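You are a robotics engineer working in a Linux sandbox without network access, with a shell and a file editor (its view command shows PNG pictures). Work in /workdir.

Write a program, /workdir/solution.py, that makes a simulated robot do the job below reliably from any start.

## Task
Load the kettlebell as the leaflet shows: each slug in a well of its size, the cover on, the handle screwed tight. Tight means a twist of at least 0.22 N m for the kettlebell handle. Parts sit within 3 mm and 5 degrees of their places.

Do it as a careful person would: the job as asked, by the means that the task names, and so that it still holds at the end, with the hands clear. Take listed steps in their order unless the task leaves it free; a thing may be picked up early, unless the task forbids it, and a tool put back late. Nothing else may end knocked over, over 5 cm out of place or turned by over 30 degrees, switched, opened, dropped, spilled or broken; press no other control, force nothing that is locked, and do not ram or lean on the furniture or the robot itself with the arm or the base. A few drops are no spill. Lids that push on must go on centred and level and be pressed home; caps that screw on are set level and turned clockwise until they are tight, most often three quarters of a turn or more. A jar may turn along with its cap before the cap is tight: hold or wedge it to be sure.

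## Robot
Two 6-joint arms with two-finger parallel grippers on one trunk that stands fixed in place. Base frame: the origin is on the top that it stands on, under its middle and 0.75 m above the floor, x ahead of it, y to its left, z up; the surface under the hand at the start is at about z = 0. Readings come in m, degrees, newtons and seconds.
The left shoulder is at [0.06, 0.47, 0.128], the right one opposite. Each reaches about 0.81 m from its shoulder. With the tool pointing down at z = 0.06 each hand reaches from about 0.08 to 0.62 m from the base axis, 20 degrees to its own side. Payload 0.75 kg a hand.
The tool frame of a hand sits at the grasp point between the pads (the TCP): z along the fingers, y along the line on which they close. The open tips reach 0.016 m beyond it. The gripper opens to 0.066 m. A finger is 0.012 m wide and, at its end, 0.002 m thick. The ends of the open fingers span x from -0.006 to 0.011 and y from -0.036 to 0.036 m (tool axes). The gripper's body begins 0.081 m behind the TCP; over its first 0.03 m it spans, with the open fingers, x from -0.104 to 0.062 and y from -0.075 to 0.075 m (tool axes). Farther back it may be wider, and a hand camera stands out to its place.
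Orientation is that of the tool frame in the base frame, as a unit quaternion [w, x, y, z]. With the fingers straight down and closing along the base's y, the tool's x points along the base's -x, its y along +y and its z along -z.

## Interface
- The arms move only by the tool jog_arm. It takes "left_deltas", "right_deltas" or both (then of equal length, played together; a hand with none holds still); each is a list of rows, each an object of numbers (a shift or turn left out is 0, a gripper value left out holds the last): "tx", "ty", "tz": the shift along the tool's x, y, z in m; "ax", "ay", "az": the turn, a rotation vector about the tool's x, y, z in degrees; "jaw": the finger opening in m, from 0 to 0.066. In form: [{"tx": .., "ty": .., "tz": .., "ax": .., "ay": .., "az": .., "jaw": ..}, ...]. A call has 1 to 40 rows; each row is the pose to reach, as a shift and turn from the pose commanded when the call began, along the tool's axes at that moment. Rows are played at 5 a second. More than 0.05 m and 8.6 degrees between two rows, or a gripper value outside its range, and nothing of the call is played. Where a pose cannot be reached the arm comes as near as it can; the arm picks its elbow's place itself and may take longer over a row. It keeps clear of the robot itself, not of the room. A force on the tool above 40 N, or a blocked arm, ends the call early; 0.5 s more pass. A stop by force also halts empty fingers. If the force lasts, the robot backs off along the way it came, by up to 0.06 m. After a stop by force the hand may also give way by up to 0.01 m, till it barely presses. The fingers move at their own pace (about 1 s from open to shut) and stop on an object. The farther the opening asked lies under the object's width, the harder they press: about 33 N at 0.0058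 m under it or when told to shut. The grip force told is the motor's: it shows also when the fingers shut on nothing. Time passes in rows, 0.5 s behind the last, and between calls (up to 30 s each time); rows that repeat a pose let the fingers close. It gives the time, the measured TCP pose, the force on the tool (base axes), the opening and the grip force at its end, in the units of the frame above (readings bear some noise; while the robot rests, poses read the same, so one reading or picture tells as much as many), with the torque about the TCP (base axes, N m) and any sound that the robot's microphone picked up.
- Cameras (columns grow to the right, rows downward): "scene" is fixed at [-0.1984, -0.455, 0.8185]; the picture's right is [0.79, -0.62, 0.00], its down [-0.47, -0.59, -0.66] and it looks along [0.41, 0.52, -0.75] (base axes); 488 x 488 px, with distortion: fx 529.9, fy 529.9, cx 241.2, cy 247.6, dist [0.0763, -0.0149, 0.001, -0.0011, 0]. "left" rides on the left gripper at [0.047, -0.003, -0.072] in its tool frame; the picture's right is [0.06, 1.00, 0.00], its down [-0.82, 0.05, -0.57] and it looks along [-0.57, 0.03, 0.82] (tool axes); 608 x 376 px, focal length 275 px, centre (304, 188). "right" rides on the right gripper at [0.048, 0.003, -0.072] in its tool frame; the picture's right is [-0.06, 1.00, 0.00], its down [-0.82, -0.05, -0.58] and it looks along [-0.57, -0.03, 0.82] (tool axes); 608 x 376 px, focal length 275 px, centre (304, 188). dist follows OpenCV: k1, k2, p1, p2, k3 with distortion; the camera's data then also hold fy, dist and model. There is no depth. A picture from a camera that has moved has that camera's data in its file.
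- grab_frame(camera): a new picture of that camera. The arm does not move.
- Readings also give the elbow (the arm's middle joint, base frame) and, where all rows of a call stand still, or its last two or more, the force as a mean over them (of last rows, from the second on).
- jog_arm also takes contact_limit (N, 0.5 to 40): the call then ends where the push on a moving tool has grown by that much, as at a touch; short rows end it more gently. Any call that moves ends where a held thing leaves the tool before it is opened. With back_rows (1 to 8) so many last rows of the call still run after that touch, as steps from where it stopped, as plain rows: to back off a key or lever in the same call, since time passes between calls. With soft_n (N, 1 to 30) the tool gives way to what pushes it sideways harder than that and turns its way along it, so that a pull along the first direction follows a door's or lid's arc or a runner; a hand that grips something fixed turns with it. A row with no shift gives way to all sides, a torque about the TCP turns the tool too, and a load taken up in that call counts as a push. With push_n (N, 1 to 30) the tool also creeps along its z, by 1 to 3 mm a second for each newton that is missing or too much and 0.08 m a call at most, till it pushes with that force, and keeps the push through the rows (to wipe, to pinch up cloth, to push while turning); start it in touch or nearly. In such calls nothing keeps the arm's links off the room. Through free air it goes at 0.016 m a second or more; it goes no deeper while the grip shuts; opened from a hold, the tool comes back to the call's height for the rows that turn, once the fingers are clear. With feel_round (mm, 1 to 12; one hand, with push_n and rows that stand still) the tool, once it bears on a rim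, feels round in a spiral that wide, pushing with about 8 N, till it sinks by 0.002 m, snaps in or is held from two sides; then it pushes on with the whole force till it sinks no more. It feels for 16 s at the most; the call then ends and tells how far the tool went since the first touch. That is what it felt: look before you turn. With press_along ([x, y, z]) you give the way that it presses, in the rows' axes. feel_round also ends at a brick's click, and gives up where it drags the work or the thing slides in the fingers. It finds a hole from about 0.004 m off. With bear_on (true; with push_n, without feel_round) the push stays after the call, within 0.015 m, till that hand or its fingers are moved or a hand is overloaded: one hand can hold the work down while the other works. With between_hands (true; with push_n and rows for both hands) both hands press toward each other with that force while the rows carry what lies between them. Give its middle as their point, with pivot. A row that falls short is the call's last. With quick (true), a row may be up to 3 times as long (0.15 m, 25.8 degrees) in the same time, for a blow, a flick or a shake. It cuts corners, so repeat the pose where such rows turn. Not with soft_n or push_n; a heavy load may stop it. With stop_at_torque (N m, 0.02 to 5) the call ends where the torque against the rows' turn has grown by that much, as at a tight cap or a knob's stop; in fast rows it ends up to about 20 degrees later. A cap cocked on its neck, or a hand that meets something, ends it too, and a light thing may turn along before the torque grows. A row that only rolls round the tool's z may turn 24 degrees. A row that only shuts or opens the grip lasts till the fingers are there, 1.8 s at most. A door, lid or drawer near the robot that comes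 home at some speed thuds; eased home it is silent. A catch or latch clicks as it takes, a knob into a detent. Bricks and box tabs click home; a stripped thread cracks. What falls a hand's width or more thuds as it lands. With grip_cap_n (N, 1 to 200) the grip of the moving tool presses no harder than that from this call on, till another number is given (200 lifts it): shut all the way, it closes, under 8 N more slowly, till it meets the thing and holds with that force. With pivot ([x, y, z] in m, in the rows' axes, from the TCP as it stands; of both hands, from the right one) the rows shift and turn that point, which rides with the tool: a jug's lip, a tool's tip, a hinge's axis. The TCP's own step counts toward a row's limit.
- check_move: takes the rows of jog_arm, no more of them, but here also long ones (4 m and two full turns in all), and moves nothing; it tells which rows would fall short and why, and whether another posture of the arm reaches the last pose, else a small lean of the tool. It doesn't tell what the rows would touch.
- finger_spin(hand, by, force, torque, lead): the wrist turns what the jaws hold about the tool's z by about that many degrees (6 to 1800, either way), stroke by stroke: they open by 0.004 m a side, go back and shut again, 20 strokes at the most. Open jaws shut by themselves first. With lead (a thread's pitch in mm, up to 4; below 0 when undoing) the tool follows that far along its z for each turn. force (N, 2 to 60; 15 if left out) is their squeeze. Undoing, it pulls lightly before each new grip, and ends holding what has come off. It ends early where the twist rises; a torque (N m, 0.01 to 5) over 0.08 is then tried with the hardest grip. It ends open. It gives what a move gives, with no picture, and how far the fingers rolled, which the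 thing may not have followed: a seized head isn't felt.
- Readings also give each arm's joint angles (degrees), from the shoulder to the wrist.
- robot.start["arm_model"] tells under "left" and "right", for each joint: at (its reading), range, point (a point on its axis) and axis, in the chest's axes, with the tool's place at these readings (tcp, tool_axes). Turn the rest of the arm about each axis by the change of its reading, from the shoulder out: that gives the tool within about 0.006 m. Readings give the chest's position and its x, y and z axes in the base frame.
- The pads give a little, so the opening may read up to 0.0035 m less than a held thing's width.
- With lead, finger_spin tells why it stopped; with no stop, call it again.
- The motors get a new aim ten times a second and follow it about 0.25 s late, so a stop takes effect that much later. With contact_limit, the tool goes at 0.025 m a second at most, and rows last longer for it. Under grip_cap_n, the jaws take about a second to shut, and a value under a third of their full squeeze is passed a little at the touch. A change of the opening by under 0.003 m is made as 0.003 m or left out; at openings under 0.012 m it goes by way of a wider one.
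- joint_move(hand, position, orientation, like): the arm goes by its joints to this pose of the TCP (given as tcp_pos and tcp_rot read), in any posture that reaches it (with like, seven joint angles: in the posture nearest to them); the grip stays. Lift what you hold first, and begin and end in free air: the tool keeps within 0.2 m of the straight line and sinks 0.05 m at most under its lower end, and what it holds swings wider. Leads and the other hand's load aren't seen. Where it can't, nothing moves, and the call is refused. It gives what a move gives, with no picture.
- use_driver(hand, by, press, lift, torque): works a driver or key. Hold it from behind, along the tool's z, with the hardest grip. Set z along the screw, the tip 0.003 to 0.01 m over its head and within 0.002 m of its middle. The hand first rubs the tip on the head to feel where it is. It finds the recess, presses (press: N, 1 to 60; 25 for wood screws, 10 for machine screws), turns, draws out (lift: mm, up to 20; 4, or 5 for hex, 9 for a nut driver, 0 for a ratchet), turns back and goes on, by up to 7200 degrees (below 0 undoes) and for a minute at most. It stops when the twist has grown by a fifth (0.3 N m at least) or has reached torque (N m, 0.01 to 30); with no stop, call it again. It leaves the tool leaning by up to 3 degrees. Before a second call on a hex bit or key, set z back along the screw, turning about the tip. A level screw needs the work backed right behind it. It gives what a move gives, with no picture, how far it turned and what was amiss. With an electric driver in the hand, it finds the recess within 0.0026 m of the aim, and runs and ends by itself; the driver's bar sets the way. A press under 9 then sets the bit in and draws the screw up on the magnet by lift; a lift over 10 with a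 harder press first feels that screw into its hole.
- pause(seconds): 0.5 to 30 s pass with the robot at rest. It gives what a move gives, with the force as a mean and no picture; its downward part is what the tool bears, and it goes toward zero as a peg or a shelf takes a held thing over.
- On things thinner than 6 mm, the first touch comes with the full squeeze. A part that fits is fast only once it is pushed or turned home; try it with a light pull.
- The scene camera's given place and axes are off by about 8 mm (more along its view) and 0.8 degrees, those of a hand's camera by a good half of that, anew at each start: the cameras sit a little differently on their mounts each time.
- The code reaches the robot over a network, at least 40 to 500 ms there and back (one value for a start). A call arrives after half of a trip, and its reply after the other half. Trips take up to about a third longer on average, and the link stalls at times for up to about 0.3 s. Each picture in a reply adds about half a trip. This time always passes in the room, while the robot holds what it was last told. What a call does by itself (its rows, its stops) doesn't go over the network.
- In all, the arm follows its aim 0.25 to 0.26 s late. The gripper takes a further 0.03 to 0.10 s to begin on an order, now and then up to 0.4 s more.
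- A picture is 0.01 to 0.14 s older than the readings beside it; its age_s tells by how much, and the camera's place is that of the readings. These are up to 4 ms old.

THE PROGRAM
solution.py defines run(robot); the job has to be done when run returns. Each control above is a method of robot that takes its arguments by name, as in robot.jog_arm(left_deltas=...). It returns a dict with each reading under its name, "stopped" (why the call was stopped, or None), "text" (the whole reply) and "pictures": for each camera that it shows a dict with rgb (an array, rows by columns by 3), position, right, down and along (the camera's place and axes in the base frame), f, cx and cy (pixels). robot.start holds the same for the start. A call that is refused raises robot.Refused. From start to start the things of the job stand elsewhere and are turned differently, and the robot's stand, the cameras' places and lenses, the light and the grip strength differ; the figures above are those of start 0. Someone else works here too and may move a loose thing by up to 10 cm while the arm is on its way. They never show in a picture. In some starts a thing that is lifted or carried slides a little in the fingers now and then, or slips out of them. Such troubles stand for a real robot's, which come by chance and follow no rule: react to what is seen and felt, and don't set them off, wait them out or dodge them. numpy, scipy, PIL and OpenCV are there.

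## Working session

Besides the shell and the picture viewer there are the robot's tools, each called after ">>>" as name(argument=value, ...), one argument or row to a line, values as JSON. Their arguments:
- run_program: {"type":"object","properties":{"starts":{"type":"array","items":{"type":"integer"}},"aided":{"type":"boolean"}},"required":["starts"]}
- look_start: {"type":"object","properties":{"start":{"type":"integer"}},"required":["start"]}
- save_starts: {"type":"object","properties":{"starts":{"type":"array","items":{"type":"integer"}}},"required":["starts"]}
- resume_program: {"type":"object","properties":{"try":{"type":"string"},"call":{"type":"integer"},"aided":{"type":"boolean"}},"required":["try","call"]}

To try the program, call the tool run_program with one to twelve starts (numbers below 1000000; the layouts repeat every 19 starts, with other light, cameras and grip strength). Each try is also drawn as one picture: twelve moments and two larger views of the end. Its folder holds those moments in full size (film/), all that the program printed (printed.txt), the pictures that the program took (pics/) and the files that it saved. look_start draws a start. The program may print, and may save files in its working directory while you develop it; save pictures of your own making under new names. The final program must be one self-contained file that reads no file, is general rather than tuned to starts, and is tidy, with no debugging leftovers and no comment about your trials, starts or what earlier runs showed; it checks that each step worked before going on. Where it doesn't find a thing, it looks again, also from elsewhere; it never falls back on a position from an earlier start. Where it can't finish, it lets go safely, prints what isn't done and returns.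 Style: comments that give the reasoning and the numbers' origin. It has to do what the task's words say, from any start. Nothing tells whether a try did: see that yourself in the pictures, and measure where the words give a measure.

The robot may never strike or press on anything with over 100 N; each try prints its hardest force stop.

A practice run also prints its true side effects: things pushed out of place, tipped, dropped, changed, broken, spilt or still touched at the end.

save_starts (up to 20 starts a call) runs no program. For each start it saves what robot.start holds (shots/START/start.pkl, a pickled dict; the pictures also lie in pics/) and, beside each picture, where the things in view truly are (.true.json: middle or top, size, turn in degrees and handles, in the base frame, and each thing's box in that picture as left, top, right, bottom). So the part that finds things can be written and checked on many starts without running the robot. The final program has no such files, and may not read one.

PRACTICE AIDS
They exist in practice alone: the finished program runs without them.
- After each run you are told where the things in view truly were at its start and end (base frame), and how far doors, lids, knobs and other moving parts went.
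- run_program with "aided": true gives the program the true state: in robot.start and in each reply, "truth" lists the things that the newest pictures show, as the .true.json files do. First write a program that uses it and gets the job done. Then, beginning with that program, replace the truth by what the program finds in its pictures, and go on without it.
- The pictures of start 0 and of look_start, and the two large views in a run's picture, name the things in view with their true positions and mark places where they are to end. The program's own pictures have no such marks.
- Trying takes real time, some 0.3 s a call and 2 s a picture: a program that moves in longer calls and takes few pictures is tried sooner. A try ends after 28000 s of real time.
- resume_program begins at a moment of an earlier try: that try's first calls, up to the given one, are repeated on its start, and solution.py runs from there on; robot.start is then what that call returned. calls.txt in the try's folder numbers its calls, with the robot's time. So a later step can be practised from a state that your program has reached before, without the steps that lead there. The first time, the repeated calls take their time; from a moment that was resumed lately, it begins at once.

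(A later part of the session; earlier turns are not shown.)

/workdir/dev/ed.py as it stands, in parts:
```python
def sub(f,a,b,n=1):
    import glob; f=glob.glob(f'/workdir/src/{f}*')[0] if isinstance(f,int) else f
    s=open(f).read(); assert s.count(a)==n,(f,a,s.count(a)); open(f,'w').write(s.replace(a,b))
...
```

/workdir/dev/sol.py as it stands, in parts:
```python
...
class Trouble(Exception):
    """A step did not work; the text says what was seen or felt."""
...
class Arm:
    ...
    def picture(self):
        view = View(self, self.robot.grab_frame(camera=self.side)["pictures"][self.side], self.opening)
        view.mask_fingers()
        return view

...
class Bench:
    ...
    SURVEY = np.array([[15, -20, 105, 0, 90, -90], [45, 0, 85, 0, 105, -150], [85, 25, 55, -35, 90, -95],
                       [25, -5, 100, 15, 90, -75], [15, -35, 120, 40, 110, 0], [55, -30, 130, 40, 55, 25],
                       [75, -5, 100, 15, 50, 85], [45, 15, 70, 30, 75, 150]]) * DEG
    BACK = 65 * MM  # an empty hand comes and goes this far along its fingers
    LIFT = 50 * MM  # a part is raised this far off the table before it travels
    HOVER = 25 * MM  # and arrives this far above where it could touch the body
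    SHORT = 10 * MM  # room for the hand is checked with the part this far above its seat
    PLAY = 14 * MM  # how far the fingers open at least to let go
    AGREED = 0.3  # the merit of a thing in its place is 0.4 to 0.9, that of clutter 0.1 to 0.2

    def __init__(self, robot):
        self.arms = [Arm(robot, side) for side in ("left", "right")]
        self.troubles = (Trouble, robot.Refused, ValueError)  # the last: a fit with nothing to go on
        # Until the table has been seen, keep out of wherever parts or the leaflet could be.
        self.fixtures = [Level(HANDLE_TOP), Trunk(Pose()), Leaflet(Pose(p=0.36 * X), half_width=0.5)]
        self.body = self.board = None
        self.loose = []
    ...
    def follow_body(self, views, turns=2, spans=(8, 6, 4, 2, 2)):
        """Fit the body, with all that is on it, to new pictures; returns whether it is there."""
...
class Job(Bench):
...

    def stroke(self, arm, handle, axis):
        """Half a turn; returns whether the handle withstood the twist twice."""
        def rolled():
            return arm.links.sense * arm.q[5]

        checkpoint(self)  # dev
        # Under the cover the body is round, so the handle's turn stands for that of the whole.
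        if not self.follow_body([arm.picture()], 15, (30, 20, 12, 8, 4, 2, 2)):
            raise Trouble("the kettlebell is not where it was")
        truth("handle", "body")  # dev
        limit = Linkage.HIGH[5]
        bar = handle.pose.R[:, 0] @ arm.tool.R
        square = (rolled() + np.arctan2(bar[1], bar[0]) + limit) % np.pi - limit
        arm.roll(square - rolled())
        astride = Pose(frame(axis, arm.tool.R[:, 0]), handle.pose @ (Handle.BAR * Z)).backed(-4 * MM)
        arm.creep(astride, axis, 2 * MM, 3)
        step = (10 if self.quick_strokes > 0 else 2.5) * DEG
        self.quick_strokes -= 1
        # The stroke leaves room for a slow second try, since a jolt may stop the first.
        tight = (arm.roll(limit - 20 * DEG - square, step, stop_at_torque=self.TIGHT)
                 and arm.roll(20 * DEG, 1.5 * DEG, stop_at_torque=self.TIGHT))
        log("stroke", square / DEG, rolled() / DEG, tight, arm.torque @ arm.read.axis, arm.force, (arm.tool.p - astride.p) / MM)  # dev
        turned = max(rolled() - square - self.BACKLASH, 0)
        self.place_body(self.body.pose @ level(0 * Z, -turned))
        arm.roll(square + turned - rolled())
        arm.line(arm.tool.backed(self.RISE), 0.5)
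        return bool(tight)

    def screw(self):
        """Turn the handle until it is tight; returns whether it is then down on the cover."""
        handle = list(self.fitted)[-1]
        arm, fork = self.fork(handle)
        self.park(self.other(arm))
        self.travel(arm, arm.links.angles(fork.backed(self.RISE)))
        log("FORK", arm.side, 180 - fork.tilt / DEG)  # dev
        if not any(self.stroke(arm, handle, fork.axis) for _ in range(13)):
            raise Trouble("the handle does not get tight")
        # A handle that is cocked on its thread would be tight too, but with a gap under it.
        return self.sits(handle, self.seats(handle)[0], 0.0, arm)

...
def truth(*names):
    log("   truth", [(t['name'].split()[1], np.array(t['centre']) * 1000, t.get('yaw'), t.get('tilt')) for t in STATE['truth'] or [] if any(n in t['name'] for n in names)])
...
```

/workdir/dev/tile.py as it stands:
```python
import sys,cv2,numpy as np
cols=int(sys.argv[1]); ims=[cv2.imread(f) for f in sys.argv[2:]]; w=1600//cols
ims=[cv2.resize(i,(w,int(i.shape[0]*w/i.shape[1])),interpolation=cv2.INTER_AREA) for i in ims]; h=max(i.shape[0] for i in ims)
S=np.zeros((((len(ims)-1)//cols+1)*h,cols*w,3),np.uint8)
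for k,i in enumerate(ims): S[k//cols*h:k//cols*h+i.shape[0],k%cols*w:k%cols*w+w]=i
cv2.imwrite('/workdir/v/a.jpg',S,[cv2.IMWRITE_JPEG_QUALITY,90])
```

View /workdir/v/a.jpg

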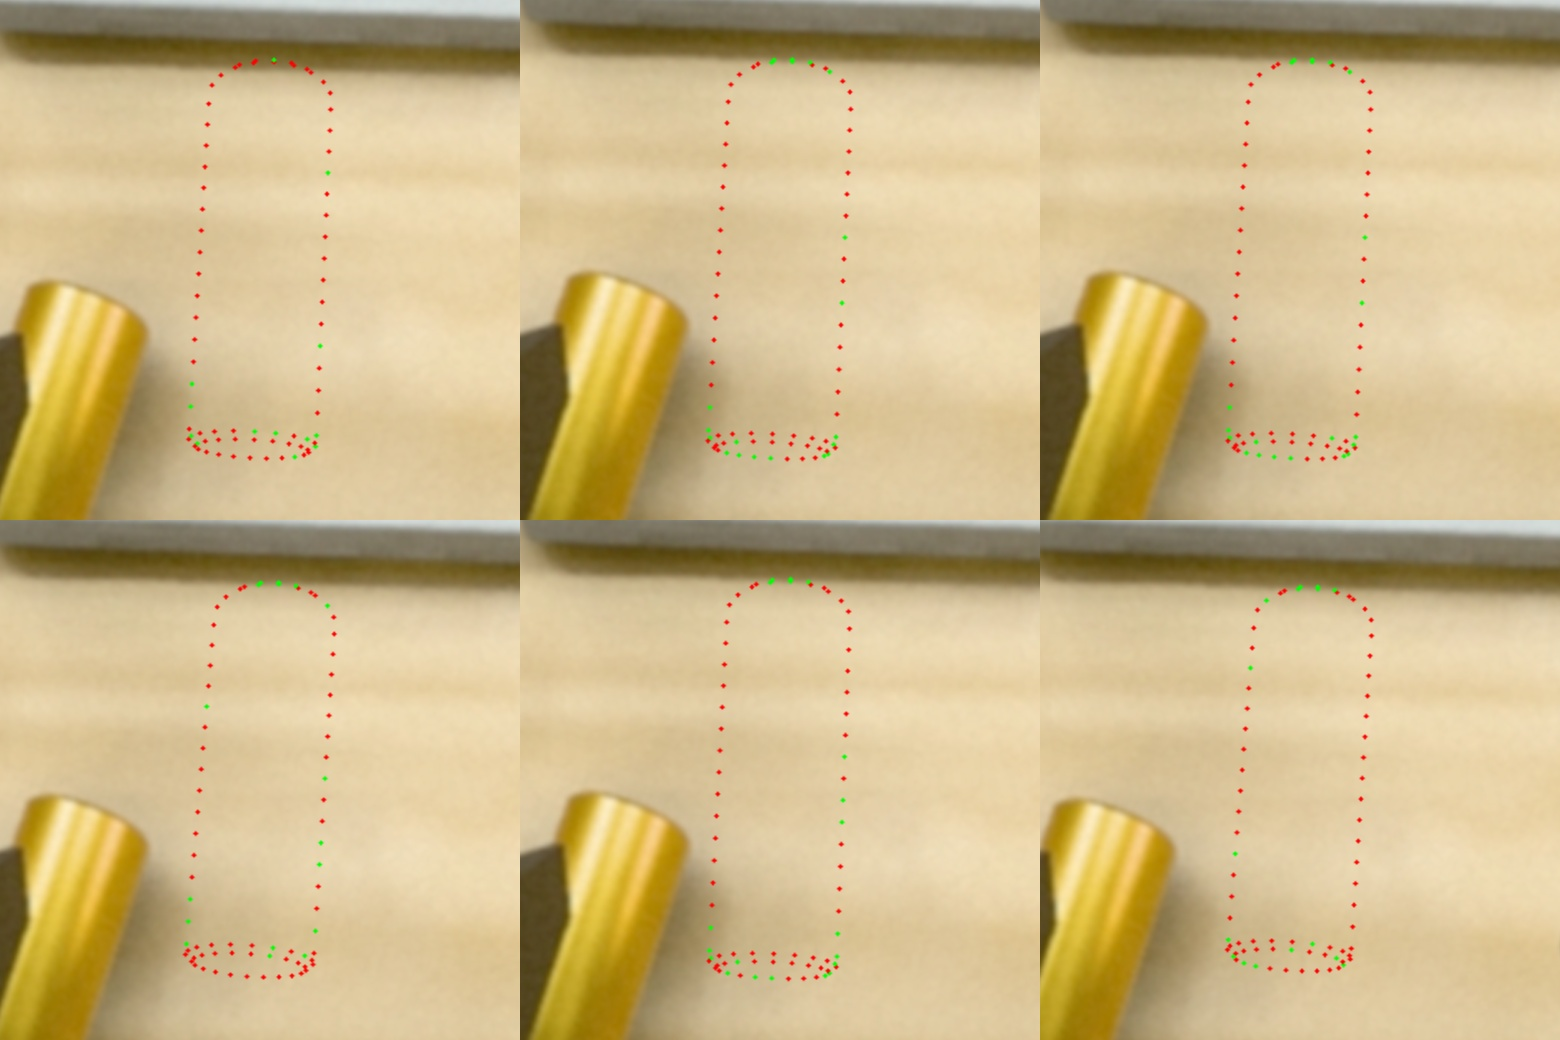

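```bash
cd /workdir && grep " refit " runs/01[7-9]*/log.txt runs/02*/log.txt | sed 's/ slug//;s/runs.//;s/.log.txt//' | awk '{print $4,$3,$1}' | sort -n | head -16 | tr '\n' ';'; echo; grep " grip " runs/01[7-9]*/log.txt runs/02*/log.txt | grep -v 018_start62| sed 's/ slug//;s/runs.//;s/.log.txt//' | awk '{print $4,$3,$1}' | sort -n | head -14 | tr '\n' ';'; echo;  grep " on body " runs/01[7-9]*/log.txt runs/02*/log.txt | sed 's/ slug//;s/runs.//;s/.log.txt//' | awk '{print $5,$4,$1}' | sort -n | head -14 | tr '\n' ';'; python3 dev/tile.py 2 runs/028_start106/d0368*
```

```text
0.20 handle 019_start64:283;0.23 brass 028_start106:129;0.24 brass 017_start46:125;0.51 handle 019_start62:403;0.51 steel 017_start54:37;0.51 steel 019_start62:37;0.57 handle 017_start53:314;0.57 handle 017_start56:180;0.57 handle 017_start59:707;0.58 handle 019_start64:319;0.60 handle 019_start59:245;0.61 brass 018_start61:233;0.61 handle 024_start107:252;0.61 steel 024_start107:97;0.62 handle 018_start63:218;0.62 handle 019_start64:263;
0.20 handle 024_start107:209;0.46 handle 017_start53:326;0.46 handle 017_start59:720;0.48 handle 019_start63:264;0.50 handle 017_start53:350;0.51 handle 019_start63:288;0.52 handle 024_start105:301;0.53 cover 024_start106:184;0.53 handle 017_start46:269;0.53 handle 017_start56:191;0.54 cover 028_start106:220;0.54 handle 018_start61:329;0.54 handle 019_start64:275;0.55 cover 017_start54:172;
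0.077 steel 024_start105:121;0.33 handle 028_start106:368;0.35 handle 018_start60:460;0.37 steel 024_start105:125;0.43 handle 019_start62:495;0.44 handle 017_start51:292;0.46 handle 024_start106:333;0.48 handle 017_start53:350;0.48 handle 017_start53:350;0.48 handle 019_start64:436;0.49 cover 028_start106:237;0.49 handle 024_start109:288;0.50 cover 017_start54:172;0.50 cover 028_start106:220;
```

View /workdir/v/a.jpg

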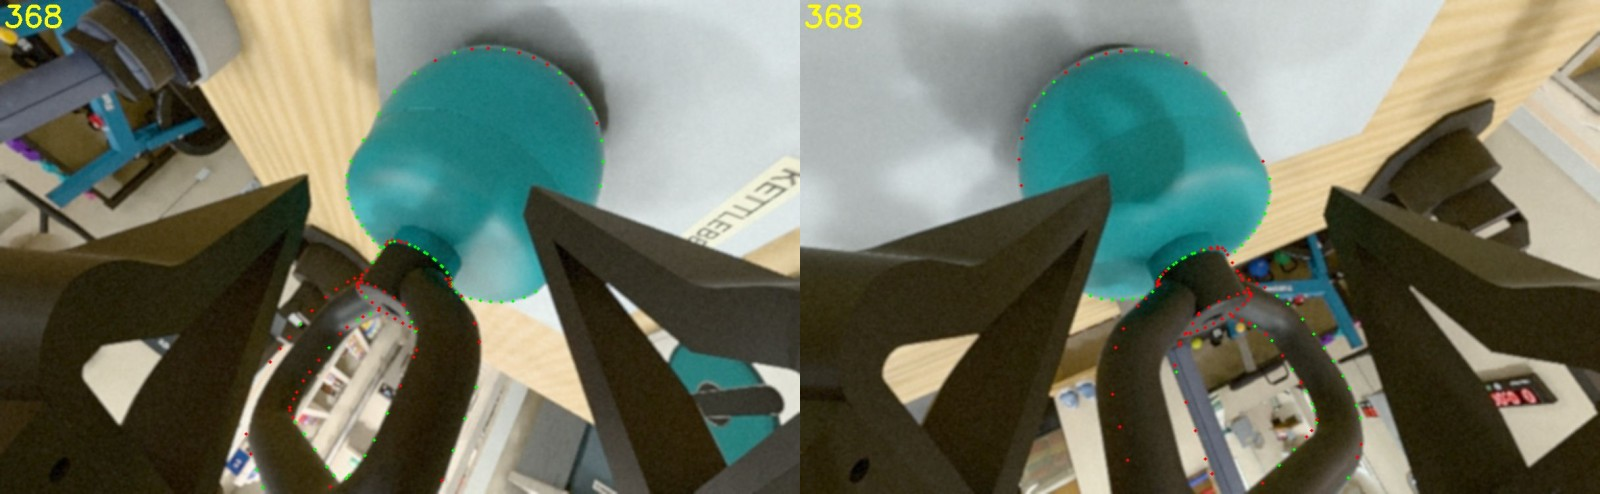

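```bash
cd /workdir/dev && cat > t3.py <<'EOF'
from ed import *
sub(70,"AGREED = 0.3  # the merit of a thing in its place is 0.4 to 0.9, that of clutter 0.1 to 0.2","AGREED = 0.35  # the merit of a thing in its place is 0.45 to 0.9, that of clutter up to 0.25")
sub(80,'''        # Under the cover the body is round, so the handle's turn stands for that of the whole.
        if not self.follow_body([arm.picture()], 15, (30, 20, 12, 8, 4, 2, 2)):
            raise Trouble("the kettlebell is not where it was")
        truth("handle", "body")  # dev
''','''        self.follow_handle(arm)
''')
sub(80,'''    def stroke(self''','''    def follow_handle(self, arm):
        """See how the handle stands. Under the cover the body is round, so the whole is taken to turn with it."""
        if not self.follow_body([arm.picture()], 15, (30, 20, 12, 8, 4, 2, 2)):
            raise Trouble("the kettlebell is not where it was")
        truth("handle", "body")  # dev

    def stroke(self''')
sub(80,'''        # A handle that is cocked''','''        self.follow_handle(arm)
        # A handle that is cocked''')
EOF
python3 t3.py; cd ..; cat src/55_parts.py
```

```text
# ---------------------------------------------------------------- finding the loose parts

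UNSEEN, DARK, TEAL, GREY, WOOD, BRASS, RED = COLOURS = range(7)


def board_colour(board, views):
    """The board is neutral grey, so its colour tells a camera's cast and brightness."""
    x, y = combinations(*np.linspace(-0.9 * Board.HALF, 0.9 * Board.HALF, 20).T)
    pixels = [view.project(board.pose @ np.c_[x, y, 0 * x])[0] for view in views]
    colours = np.vstack([v.rgb[v.cells(p[v.shows(p)])] for v, p in zip(views, pixels)])
    # What stands on the board may hide half of it, but is either coloured or dark.
    pale = colours[colours.min(1) > 0.65 * colours.max(1)]
    return np.median(pale[pale[:, 1] >= np.percentile(pale[:, 1], 30)], axis=0)


def colour_map(view):
    """Each pixel's class. Warmth is about -0.5 on teal, 0 on grey, 0.27 on wood, 0.8 on brass."""
    red, green, blue = np.moveaxis(view.rgb / view.arm.grey, -1, 0)
    warmth = (red - blue) / (red + blue + 0.1)
    # Closing bridges the pale streak of a highlight.
    brass = cv2.morphologyEx(np.uint8(warmth > 0.47), cv2.MORPH_CLOSE, np.ones((7, 7))) > 0
    reddish = (warmth > 0.2) & (green - blue < 0.25 * (red - blue))
    return np.select([view.hidden, warmth < -0.2, reddish, brass & (red > 0.25), red < 0.5, warmth < 0.16],
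                     [UNSEEN, TEAL, RED, BRASS, DARK, GREY], WOOD).astype(np.uint8)


def edge_maps(view, count=8):
    """For each direction, how plainly (0 to 255) an edge that faces that way lies within two pixels."""
    dx, dy = (cv2.Sobel(view.rgb, -1, *order, scale=1 / 8) for order in ((1, 0), (0, 1)))
    slopes = np.array([norm(dx * np.cos(angle) + dy * np.sin(angle)) for angle in circle(count) / 2], np.float32)
    strong = np.clip(slopes / Edges.FAINTEST - 1, 0, 2) / 2 * (slopes > 0.93 * slopes.max(0))
    return np.array([cv2.dilate(np.uint8(255 * layer), np.ones((5, 5), np.uint8)) for layer in strong])


class Finder:
    """Proposes poses from the colours that many views show at each place, and tests them on the edges."""

    CELL = 4 * MM
    ENOUGH = 0.42  # share of an outline that must lie on edges: chance gives up to 0.35, a real part over 0.5

    def __init__(self, views, board, solids, thorough=False):
        self.views, self.board, self.solids = views, board, list(solids)
        self.thorough = thorough  # tests more poses, also those in which only a fall leaves a thing
        self.whole = None  # the body with what is on it; it has to be found first
        self.low = np.r_[AREA[0], 0]
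        xs, ys, zs = (np.arange(low, high, self.CELL) for low, high in zip(self.low, np.r_[AREA[1], 0.17]))
        floor = np.stack(np.broadcast_arrays(xs[:, None], ys, 0.0), -1)
        self.floor = floor.reshape(-1, 3)
        self.votes = np.zeros((len(COLOURS), len(xs), len(ys), len(zs)), np.float16)
        self.colours = [colour_map(view) for view in views]
        for view, colours in zip(views, self.colours):
            for layer, z in enumerate(zs):
                pixels, depth = view.project(floor + z * Z)
                shown = np.nonzero(view.shows(pixels))
                self.votes[(colours[view.cells(pixels[shown])], *shown, layer)] += self.weight(depth[shown])
        self.edges = [edge_maps(view) for view in views]

    @staticmethod
    def weight(depth):
        """Beyond 0.3 m a view counts less, by the number of pixels that a thing covers."""
        return np.minimum(0.3 / depth, 1) ** 2

    def share(self, colour, hiding=()):
        """For each cell, the colour's share of the views in which nothing hides the cell."""
        return self.votes[colour] / (sum(np.float32(self.votes[c]) for c in COLOURS if c not in hiding) + 0.2)

    def lookup(self, volume, poses, points):
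        """The volume's mean at these points of a thing, for each of its poses."""
        def means(poses):
            cells = (poses[:, None] @ points - self.low) / self.CELL
            return map_coordinates(volume, np.moveaxis(cells, -1, 0), order=1, mode="nearest").mean(-1)

        return in_batches(means, poses)

    def open_places(self, mask, stride=1):
        """The middles of the marked cells that lie outside the things found so far."""
        places = self.low + stride * self.CELL * np.argwhere(mask[::stride, ::stride, ::stride])
        return places[self.gap(places) > 4 * MM]

    def supported(self, places):
        """Indices of the places that are near the table, or in a thorough search near the body."""
        return np.flatnonzero((places[:, 2] < 0.05) | self.thorough & (self.whole.distance(places, exact=1) < 0.04))

    def gap(self, points):
        """The distance from each point to the nearest of the things found so far."""
        return in_batches(lambda some: np.min([solid.distance(some, exact=0.02) for solid in self.solids], 0), points)

    def tested(self, thing, poses, score, count, apart):
        """Fitted copies of the thing, each with its merit, from the best poses that differ."""
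        results, scores = [], in_batches(score, poses)
        log("   cands", thing.name, len(poses)) if STATE['quiet'] else 0  # dev
        poses, scores = poses[scores > 0.25], scores[scores > 0.25]
        marks = poses[:, None] @ scaled([-0.4, 0.4], thing.reach * Z)
        nudges = np.random.default_rng(0).normal(size=(200, 6)) * np.linspace(0, 1, 200)[:, None] ** 0.5
        for _ in range(count * (3 if self.thorough else 1)):
            if not scores.any():
                break
            trial = thing.at(poses[scores.argmax()])
            scores = np.where(norm(marks - marks[scores.argmax()]).max(-1) < apart, 0, scores)
            # The grid is coarse; climbing the score first gets the edge fit near enough.
            for size in (1, 0.7, 0.5, 0.3):
                steps = size * nudges * thing.play(6, 3)
                trial.pose = trial.pose.stepped(steps[np.argsort(-score(trial.pose.stepped(steps)))[:8]].mean(0))
            views = nearest_views(self.views, trial.pose.p, 8)
            results.append((merit(fit({trial: trial.play(8, 4)}, views, trial.spans, solids=self.solids)), trial))
        return results

    def take(self, results, wanted):
        """The best results that don't overlap anything; from now on they count as solids."""
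        taken = []
        for share, thing in sorted(results, key=lambda result: -result[0]):
            if len(taken) < wanted and share > self.ENOUGH and self.gap(thing.pose @ thing.balls[:, :3]).min() > 3 * MM:
                thing.merit = share  # dev
                taken.append(thing)
                self.solids.append(thing)
        return taken

    def body(self, whole):
        """The pose of the body with all that is on it: nothing else is teal so high up."""
        teal = self.share(TEAL, [DARK])
        poses = Pose(p=self.floor + Body.HEIGHT * Z)
        inner, outer = (np.vstack([(r + grown) * heading(circle(12)) + z * Z for r, z in Body.PROFILE[[4, 6]]])
                        for grown in (-6 * MM, 6 * MM))
        scores = self.lookup(teal, poses, inner) - self.lookup(teal, poses, outer)
        if scores.max() < 0.2:
            raise Trouble("the kettlebell's body was not found")
        place = poses.p[scores.argmax()]
        views, flat = nearest_views(self.views, place, 8), slack([0, 0, 6], [5, 5, 0])
        _, rough = best_fit(whole, level(place, circle(30)), flat, views[:4], (7, 4, 2, 2))
        _, whole.pose = best_fit(whole, rough @ level(0 * Z, circle(5)), flat, views, (7, 4, 2, 2))
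        log("found body", scores.max(), _)  # dev
        self.whole = whole
        self.solids.append(whole)
        return whole.pose

    def seated(self, kind, seats):
        """A part of this kind at one of these seats on the body, if there is one."""
        play = kind.play(np.array([1, 1, 6]), np.array([0.3, 0.3, 4]))
        results = []
        for place in self.whole.pose @ seats:
            guesses = level(place + kind.PROUD / 2 * Z, circle(1 if kind.round else 12) / 2)
            share, pose = best_fit(kind, guesses, play, nearest_views(self.views, place, 8), kind.spans, self.solids)
            results.append((share * (pose.p[2] > place[2] - 3 * MM), kind.at(pose)))
        share, part = max(results, key=lambda result: result[0])
        log("seated?", kind.name, share)  # dev
        part.merit = share  # dev
        return [part] if share > self.ENOUGH else []

    def leaflet(self):
        """It stands beyond the board, where the wood ends."""
        x, y, yaw = combinations(np.arange(0.13, 0.3, 0.004), np.arange(-0.12, 0.121, 0.01),
                                 np.arange(-16, 17, 2) * DEG)
        poses = self.board.pose @ level(np.c_[x, y, 0 * x - BOARD_TOP], yaw)

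        def border(inset):
            foot = scaled(np.linspace(-0.19, 0.19, 20), Y) + inset * (unit(Leaflet.TOP) if inset > 0 else X)
            rising = scaled(np.linspace(0.03, 0.3, 6), Leaflet.TOP)
            return np.vstack([foot] + [rising + side * (Leaflet.HALF_WIDTH - inset) * Y for side in (1, -1)])

        wood = self.share(WOOD)
        scores = self.lookup(wood, poses, border(-7 * MM)) - self.lookup(wood, poses, border(7 * MM))
        leaflet = Leaflet(poses[scores.argmax()])
        fit({leaflet: slack([0, 0, 2], [4, 8, 0])}, self.views, (5, 3), solids=self.solids)
        self.solids.append(leaflet)
        return leaflet

    def cloth(self):
        """Whatever red thing lies about, to keep off it: the cells that are red right down to the table."""
        places = self.open_places(np.minimum.accumulate(self.share(RED), axis=2) > 0.6, 4)
        return [Heap(places, 2 * self.CELL)] if len(places) else []

    def cover(self, wanted):
        """Teal on rings just inside its surface, and not on rings just outside."""
        teal = self.share(TEAL, [DARK])
        middles = self.open_places(minimum_filter(teal, (11, 11, 1)) > 0.6, 2)
        tilts = np.array([10, 22, 34, 46] if self.thorough else [10]) * DEG
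        leans = turn(np.vstack([0 * Z, *scaled(tilts, heading(circle(12)))]))
        place, lean = combinations(self.supported(middles), range(len(leans)))
        poses = Pose(leans[lean], middles[place]).backed(18 * MM)
        rings = [np.vstack([r * MM * heading(circle(12)) + z * MM * Z for r, z in sizes])
                 for sizes in (((58, 4), (54, 24)), ((70, 6), (58, 38)))]

        def score(poses):
            return self.lookup(teal, poses, rings[0]) - self.lookup(teal, poses, rings[1])

        return self.take(self.tested(Cover(), poses, score, 6 * wanted, 6 * MM), wanted)

    def handle(self, wanted):
        """Dark all along its loop, and not within it."""
        dark = self.share(DARK, [TEAL])
        hubs = self.open_places(minimum_filter(dark, 3) > 0.6, 2)
        tilts = (np.arange(0, 151, 10) if self.thorough else np.array([0, 74, 82, 90, 98, 106])) * DEG
        yaw, tilt = combinations(circle(36), tilts)
        about_hub = Pose(turn(scaled(yaw, Z)) @ turn(scaled(tilt, X))).backed(Handle.HUB_TOP / 2)
        place, way = combinations(self.supported(hubs), range(len(about_hub)))
        poses = about_hub[way].shifted(hubs[place])
        hole = np.array([[x, 0, z] for x in (-0.03, 0, 0.03) for z in (0.055, 0.075)])
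        cored = gaussian_filter(dark, 1.5)  # greatest along the tube's middle

        def score(poses):
            return self.lookup(cored, poses, Handle.LOOP) - 0.5 * self.lookup(dark, poses, hole)

        return self.take(self.tested(Handle(), poses, score, 12 * wanted, 15 * MM), wanted)

    def slugs(self, metal, wanted):
        """They may stand, lie, or lean on something."""
        slug, results = Slug(metal), []
        if metal == "brass":
            colour = self.share(BRASS, [DARK, TEAL])
        else:  # on the table, steel mirrors the wood
            colour = self.share(GREY, [DARK, TEAL]) + 0.5 * self.share(WOOD, [DARK, TEAL])
        inside = np.vstack([0.7 * slug.radius * heading(circle(4)) + z * Z for z in (-0.03, 0, 0.03)])

        def score(poses):
            return self.edge_scores(slug, poses) * np.sqrt(self.lookup(colour, poses, inside))

        for tilt, count in ((0, 20), (90, 16), (78, 4), (63, 3), (48, 3), (33, 3)) if wanted else ():
            results += self.tested(slug, self.resting(slug, tilt * DEG, colour), score, count, 12 * MM)
        return self.take(results, wanted)

    def ground(self, points):
        on_body = self.thorough & (norm((points - self.whole.pose.p)[:, :2]) < Body.LIP)
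        return np.where(on_body, Body.HEIGHT, self.board.ground(points))

    def resting(self, slug, tilt, colour):
        """Poses of this tilt, on the table, the board or the body, at which the colour is right."""
        height = slug.HALF * np.cos(tilt) + slug.radius * np.sin(tilt)
        least = 0.56 if tilt else 0.45  # standing, steel may mirror nothing but wood
        places = self.floor + height * Z
        over_body = places[self.ground(places) > BOARD_TOP]
        places = np.vstack([places, places + BOARD_TOP * Z, over_body + Body.HEIGHT * Z])
        places = places[self.lookup(colour, Pose(p=places), scaled([0, slug.HALF * np.cos(tilt)], Z)) > least]
        places = places[self.gap(places) > slug.radius - 4 * MM]

        def possible(poses):
            # It rests on its middle when lying or standing, else on its lower end.
            foot = poses.p - poses.axis * slug.HALF * (tilt < 85 * DEG)
            keep = np.abs(poses.p[:, 2] - height - self.ground(foot)) < 1 * MM
            keep[keep] = self.lookup(colour, poses[keep], scaled([-0.028, -0.014, 0.014, 0.028], Z)) > least
            return keep

        distinct = 1 if tilt == 0 else 15 if tilt > 85 * DEG else 30  # of 30 headings
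        axes = turn(scaled(circle(30)[:distinct], Z)) @ turn(tilt * Y)
        way, place = np.nonzero([possible(Pose(R, places)) for R in axes])
        return Pose(axes[way], places[place])

    def edge_scores(self, slug, poses):
        """For many poses at once, how much of a slug's silhouette has an edge of the right direction."""
        total, weights = np.zeros(len(poses)), np.full(len(poses), 0.5)
        for view, colours, edges in zip(self.views, self.colours, self.edges):
            pixels, depth = view.project(poses.p)
            shown = np.flatnonzero(view.shows(pixels) & (colours[view.cells(pixels)] > TEAL))
            middle, axis = poses.p[shown], poses.axis[shown]
            sight = unit(middle - view.camera.p)
            side = unit(np.cross(axis, sight))
            ahead = np.cross(side, axis) * np.sign((axis * sight).sum(1))[:, None]
            cap = np.cross(side, sight)
            marks = [(along * axis + way * slug.radius * side, side) for along in (-0.024, 0, 0.024) for way in (1, -1)]
            marks += 2 * [(way * (slug.HALF * axis - slug.radius * ahead), cap) for way in (1, -1)]
            for offset, normal in marks:
                across = normal @ view.camera.R[:, :2]
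                layer = np.round(np.arctan2(across[:, 1], across[:, 0]) / np.pi * len(edges)).astype(int) % len(edges)
                hit = edges[(layer, *view.cells(view.project(middle + offset)[0]))] / 255
                total[shown] += self.weight(depth[shown]) * hit / len(marks)
            weights[shown] += self.weight(depth[shown])
        return total / weights


def nearest_views(views, point, count):
    shown = [view for view in views if view.shows(view.project(point)[0])]
    return sorted(shown, key=lambda view: norm(view.camera.p - point))[:count]
```

>>> run_program(
  starts=[110,111,112,113,114,115,116],
)

```text
start 110: the program ran to its end; ended at 670 s after 317 calls; force stops 0; side effects: none; picture: runs/029_start110/film.png
truly, at the start (base frame, m): kettlebell body middle [0.191, -0.013, 0.075], turned -93.0 degrees; thick steel slug middle [0.131, 0.15, 0.046], turned -18.0 degrees; thin brass slug middle [0.272, 0.285, 0.011], turned -2.0 degrees; thick steel slug middle [0.29, 0.19, 0.046], turned -21.0 degrees; thick steel slug middle [0.267, 0.138, 0.046], turned -147.0 degrees; thin brass slug middle [0.395, 0.065, 0.031], turned 121.0 degrees; kettlebell cover middle [0.177, -0.244, 0.035], turned 168.0 degrees; kettlebell handle middle [0.292, -0.183, 0.074], turned -93.0 degrees; kettlebell leaflet middle [0.494, -0.029, 0.133], turned -94.0 degrees; kettlebell board middle [0.231, -0.015, 0.011], turned -93.0 degrees; red gym shorts middle [0.411, 0.44, 0.032], its own corners (two of the hem, then the upper outer ends) [[0.369, 0.45, 0.001], [0.374, 0.326, 0.002], [0.48, 0.32, 0.006], [0.509, 0.448, 0.002]], the middle of its top edge [0.437, 0.364, 0.001], 18% lying open
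truly, at the end (base frame, m): kettlebell body middle [0.191, -0.016, 0.075], turned -96.0 degrees; kettlebell cover middle [0.19, -0.016, 0.103], turned 177.0 degrees; kettlebell handle middle [0.191, -0.016, 0.188], turned -77.0 degrees; red gym shorts middle [0.411, 0.44, 0.032], its own corners (two of the hem, then the upper outer ends) [[0.369, 0.45, 0.001], [0.374, 0.326, 0.002], [0.48, 0.32, 0.006], [0.509, 0.448, 0.002]], the middle of its top edge [0.437, 0.364, 0.001], 18% lying open
The kettlebell is loaded and its handle is tight.

start 111: the program ran to its end; ended at 605 s after 284 calls; force stops 0; side effects: none; picture: runs/029_start111/film.png
truly, at the start (base frame, m): kettlebell body middle [0.297, 0.056, 0.075], turned -22.0 degrees; thick steel slug middle [0.176, 0.221, 0.046], turned -87.0 degrees; thin brass slug middle [0.14, -0.041, 0.046], turned -28.0 degrees; thick steel slug middle [0.313, 0.242, 0.046], turned -26.0 degrees; thick steel slug middle [0.249, -0.084, 0.046], turned 93.0 degrees; thin brass slug middle [0.375, 0.238, 0.046], turned 28.0 degrees; kettlebell cover middle [0.176, -0.185, 0.035], turned -179.0 degrees; kettlebell handle middle [0.294, -0.121, 0.074], turned -96.0 degrees; kettlebell leaflet middle [0.514, 0.039, 0.133], turned -99.0 degrees; kettlebell board middle [0.243, 0.05, 0.011], turned -96.0 degrees
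truly, at the end (base frame, m): kettlebell body middle [0.297, 0.056, 0.075], turned -22.0 degrees; kettlebell cover middle [0.296, 0.057, 0.103], turned 166.0 degrees; kettlebell handle middle [0.297, 0.056, 0.188], turned -101.0 degrees; red gym shorts middle [0.461, 0.515, 0.032], its own corners (two of the hem, then the upper outer ends) [[0.419, 0.528, 0.001], [0.416, 0.404, 0.002], [0.521, 0.391, 0.006], [0.559, 0.516, 0.002]], the middle of its top edge [0.481, 0.438, 0.001], 18% lying open
The kettlebell is loaded and its handle is tight.

start 112: the program ran to its end; ended at 659 s after 290 calls; force stops 0; side effects: none; picture: runs/029_start112/film.png
truly, at the start (base frame, m): kettlebell body middle [0.246, -0.015, 0.075], turned -94.0 degrees; thick steel slug middle [0.17, 0.18, 0.046], turned -120.0 degrees; thin brass slug middle [0.256, 0.235, 0.046], turned -81.0 degrees; thick steel slug middle [0.324, 0.156, 0.046], turned -139.0 degrees; thick steel slug middle [0.374, -0.035, 0.046], turned -152.0 degrees; thin brass slug middle [0.407, -0.089, 0.046], turned -172.0 degrees; kettlebell cover middle [0.151, -0.182, 0.035], turned 35.0 degrees; kettlebell handle middle [0.345, -0.187, 0.074], turned -94.0 degrees; kettlebell board middle [0.286, -0.018, 0.011], turned -94.0 degrees; kettlebell leaflet middle [0.557, -0.003, 0.133], turned -98.0 degrees; red gym shorts middle [0.5, 0.458, 0.032], its own corners (two of the hem, then the upper outer ends) [[0.458, 0.471, 0.001], [0.456, 0.347, 0.002], [0.561, 0.334, 0.006], [0.598, 0.46, 0.002]], the middle of its top edge [0.521, 0.381, 0.001], 18% lying open
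truly, at the end (base frame, m): kettlebell body middle [0.245, -0.015, 0.075], turned -94.0 degrees; kettlebell cover middle [0.245, -0.015, 0.103], turned 34.0 degrees; kettlebell handle middle [0.245, -0.015, 0.188], turned -71.0 degrees; red gym shorts middle [0.5, 0.458, 0.032], its own corners (two of the hem, then the upper outer ends) [[0.458, 0.471, 0.001], [0.456, 0.347, 0.002], [0.561, 0.334, 0.006], [0.598, 0.46, 0.002]], the middle of its top edge [0.521, 0.381, 0.001], 18% lying open
The kettlebell is loaded and its handle is tight.

start 113: the program ran to its end; ended at 914 s after 402 calls; force stops 0; side effects: none; picture: runs/029_start113/film.png
truly, at the start (base frame, m): kettlebell body middle [0.211, -0.051, 0.075], turned -83.0 degrees; thick steel slug middle [0.163, 0.045, 0.046], turned 171.0 degrees; thin brass slug middle [0.11, 0.085, 0.046], turned 35.0 degrees; thick steel slug middle [0.306, 0.007, 0.046], turned 158.0 degrees; thick steel slug middle [0.22, 0.063, 0.046], turned 131.0 degrees; thin brass slug middle [0.205, 0.105, 0.046], turned -77.0 degrees; kettlebell cover middle [0.175, -0.233, 0.035], turned -117.0 degrees; kettlebell handle middle [0.359, -0.182, 0.028], turned 113.0 degrees; kettlebell board middle [0.25, -0.046, 0.011], turned -83.0 degrees; kettlebell leaflet middle [0.508, -0.015, 0.133], turned -83.0 degrees
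truly, at the end (base frame, m): kettlebell body middle [0.214, -0.057, 0.075], turned -91.0 degrees; kettlebell cover middle [0.214, -0.057, 0.103], turned -125.0 degrees; kettlebell handle middle [0.214, -0.057, 0.188], turned 132.0 degrees
Trouble: the handle slipped out of the fingers.
Trouble: the handle slipped out of the fingers.
The kettlebell is loaded and its handle is tight.

start 114: the program ran to its end; ended at 690 s after 306 calls; force stops 0; side effects: none; picture: runs/029_start114/film.png
truly, at the start (base frame, m): kettlebell body middle [0.2, 0.021, 0.075], turned -95.0 degrees; thick steel slug middle [0.255, 0.274, 0.046], turned 68.0 degrees; thin brass slug middle [0.206, 0.196, 0.046], turned 122.0 degrees; thick steel slug middle [0.217, 0.127, 0.046], turned -6.0 degrees; thick steel slug middle [0.37, 0.181, 0.046], turned 105.0 degrees; thin brass slug middle [0.341, -0.046, 0.046], turned -112.0 degrees; kettlebell cover middle [0.104, -0.212, 0.031], turned 42.0 degrees; kettlebell handle middle [0.29, -0.195, 0.029], turned 91.0 degrees; kettlebell leaflet middle [0.508, -0.044, 0.133], turned -95.0 degrees; kettlebell board middle [0.239, 0.017, 0.011], turned -95.0 degrees; red gym shorts middle [0.435, 0.45, 0.032], its own corners (two of the hem, then the upper outer ends) [[0.392, 0.461, 0.001], [0.394, 0.337, 0.002], [0.5, 0.328, 0.006], [0.533, 0.455, 0.002]], the middle of its top edge [0.458, 0.374, 0.001], 18% lying open
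truly, at the end (base frame, m): kettlebell body middle [0.198, 0.021, 0.075], turned -98.0 degrees; kettlebell cover middle [0.198, 0.022, 0.103], turned 28.0 degrees; kettlebell handle middle [0.198, 0.021, 0.188], turned 2.0 degrees; red gym shorts middle [0.435, 0.45, 0.032], its own corners (two of the hem, then the upper outer ends) [[0.392, 0.461, 0.001], [0.394, 0.337, 0.002], [0.5, 0.328, 0.006], [0.533, 0.455, 0.002]], the middle of its top edge [0.458, 0.374, 0.001], 18% lying open
The kettlebell is loaded and its handle is tight.

start 115: the program ran to its end; ended at 1173 s after 476 calls; force stops 0; side effects: none; picture: runs/029_start115/film.png
truly, at the start (base frame, m): kettlebell body middle [0.223, 0.0, 0.075], turned -96.0 degrees; thick steel slug middle [0.326, 0.295, 0.014], turned 177.0 degrees; thin brass slug middle [0.252, 0.273, 0.034], turned -109.0 degrees; thick steel slug middle [0.258, 0.185, 0.046], turned -118.0 degrees; thick steel slug middle [0.374, 0.049, 0.046], turned -66.0 degrees; thin brass slug middle [0.324, 0.033, 0.046], turned -53.0 degrees; kettlebell cover middle [0.183, -0.249, 0.035], turned 121.0 degrees; kettlebell handle middle [0.341, -0.183, 0.029], turned -117.0 degrees; kettlebell leaflet middle [0.521, -0.031, 0.133], turned -96.0 degrees; kettlebell board middle [0.263, -0.004, 0.011], turned -96.0 degrees; red gym shorts middle [0.467, 0.441, 0.032], its own corners (two of the hem, then the upper outer ends) [[0.425, 0.453, 0.001], [0.424, 0.329, 0.002], [0.529, 0.317, 0.006], [0.566, 0.443, 0.002]], the middle of its top edge [0.489, 0.364, 0.001], 18% lying open
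truly, at the end (base frame, m): kettlebell body middle [0.222, 0.0, 0.075], turned -97.0 degrees; kettlebell cover middle [0.221, 0.001, 0.103], turned 134.0 degrees; kettlebell handle middle [0.222, 0.0, 0.188], turned 168.0 degrees; red gym shorts middle [0.467, 0.441, 0.032], its own corners (two of the hem, then the upper outer ends) [[0.425, 0.453, 0.001], [0.424, 0.329, 0.002], [0.529, 0.317, 0.006], [0.566, 0.443, 0.002]], the middle of its top edge [0.489, 0.364, 0.001], 18% lying open
Trouble: the steel slug slipped out of the fingers.
Trouble: the steel slug slipped out of the fingers.
Trouble: the steel slug slipped out of the fingers.
The kettlebell is loaded and its handle is tight.

start 116: the program ran to its end; ended at 772 s after 318 calls; force stops 0; side effects: none; picture: runs/029_start116/film.png
truly, at the start (base frame, m): kettlebell body middle [0.333, 0.02, 0.075], turned -91.0 degrees; thick steel slug middle [0.267, 0.24, 0.046], turned -90.0 degrees; thin brass slug middle [0.278, 0.197, 0.046], turned -39.0 degrees; thick steel slug middle [0.422, 0.206, 0.046], turned 130.0 degrees; thick steel slug middle [0.411, 0.143, 0.046], turned 177.0 degrees; thin brass slug middle [0.491, 0.183, 0.046], turned -74.0 degrees; kettlebell cover middle [0.261, -0.196, 0.033], turned -178.0 degrees; kettlebell handle middle [0.441, -0.146, 0.074], turned -91.0 degrees; kettlebell board middle [0.373, 0.02, 0.011], turned -91.0 degrees; kettlebell leaflet middle [0.624, 0.016, 0.133], turned -91.0 degrees; red gym shorts middle [0.536, 0.478, 0.032], its own corners (two of the hem, then the upper outer ends) [[0.494, 0.488, 0.001], [0.501, 0.364, 0.002], [0.607, 0.36, 0.006], [0.634, 0.488, 0.002]], the middle of its top edge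 [0.563, 0.403, 0.001], 18% lying open
truly, at the end (base frame, m): kettlebell body middle [0.333, 0.02, 0.075], turned -91.0 degrees; kettlebell cover middle [0.333, 0.02, 0.103], turned 154.0 degrees; kettlebell handle middle [0.333, 0.02, 0.188], turned -98.0 degrees; red gym shorts middle [0.536, 0.478, 0.032], its own corners (two of the hem, then the upper outer ends) [[0.494, 0.488, 0.001], [0.501, 0.364, 0.002], [0.607, 0.36, 0.006], [0.634, 0.488, 0.002]], the middle of its top edge [0.563, 0.403, 0.001], 18% lying open
Trouble: the cover slipped out of the fingers.
The kettlebell is loaded and its handle is tight.
```

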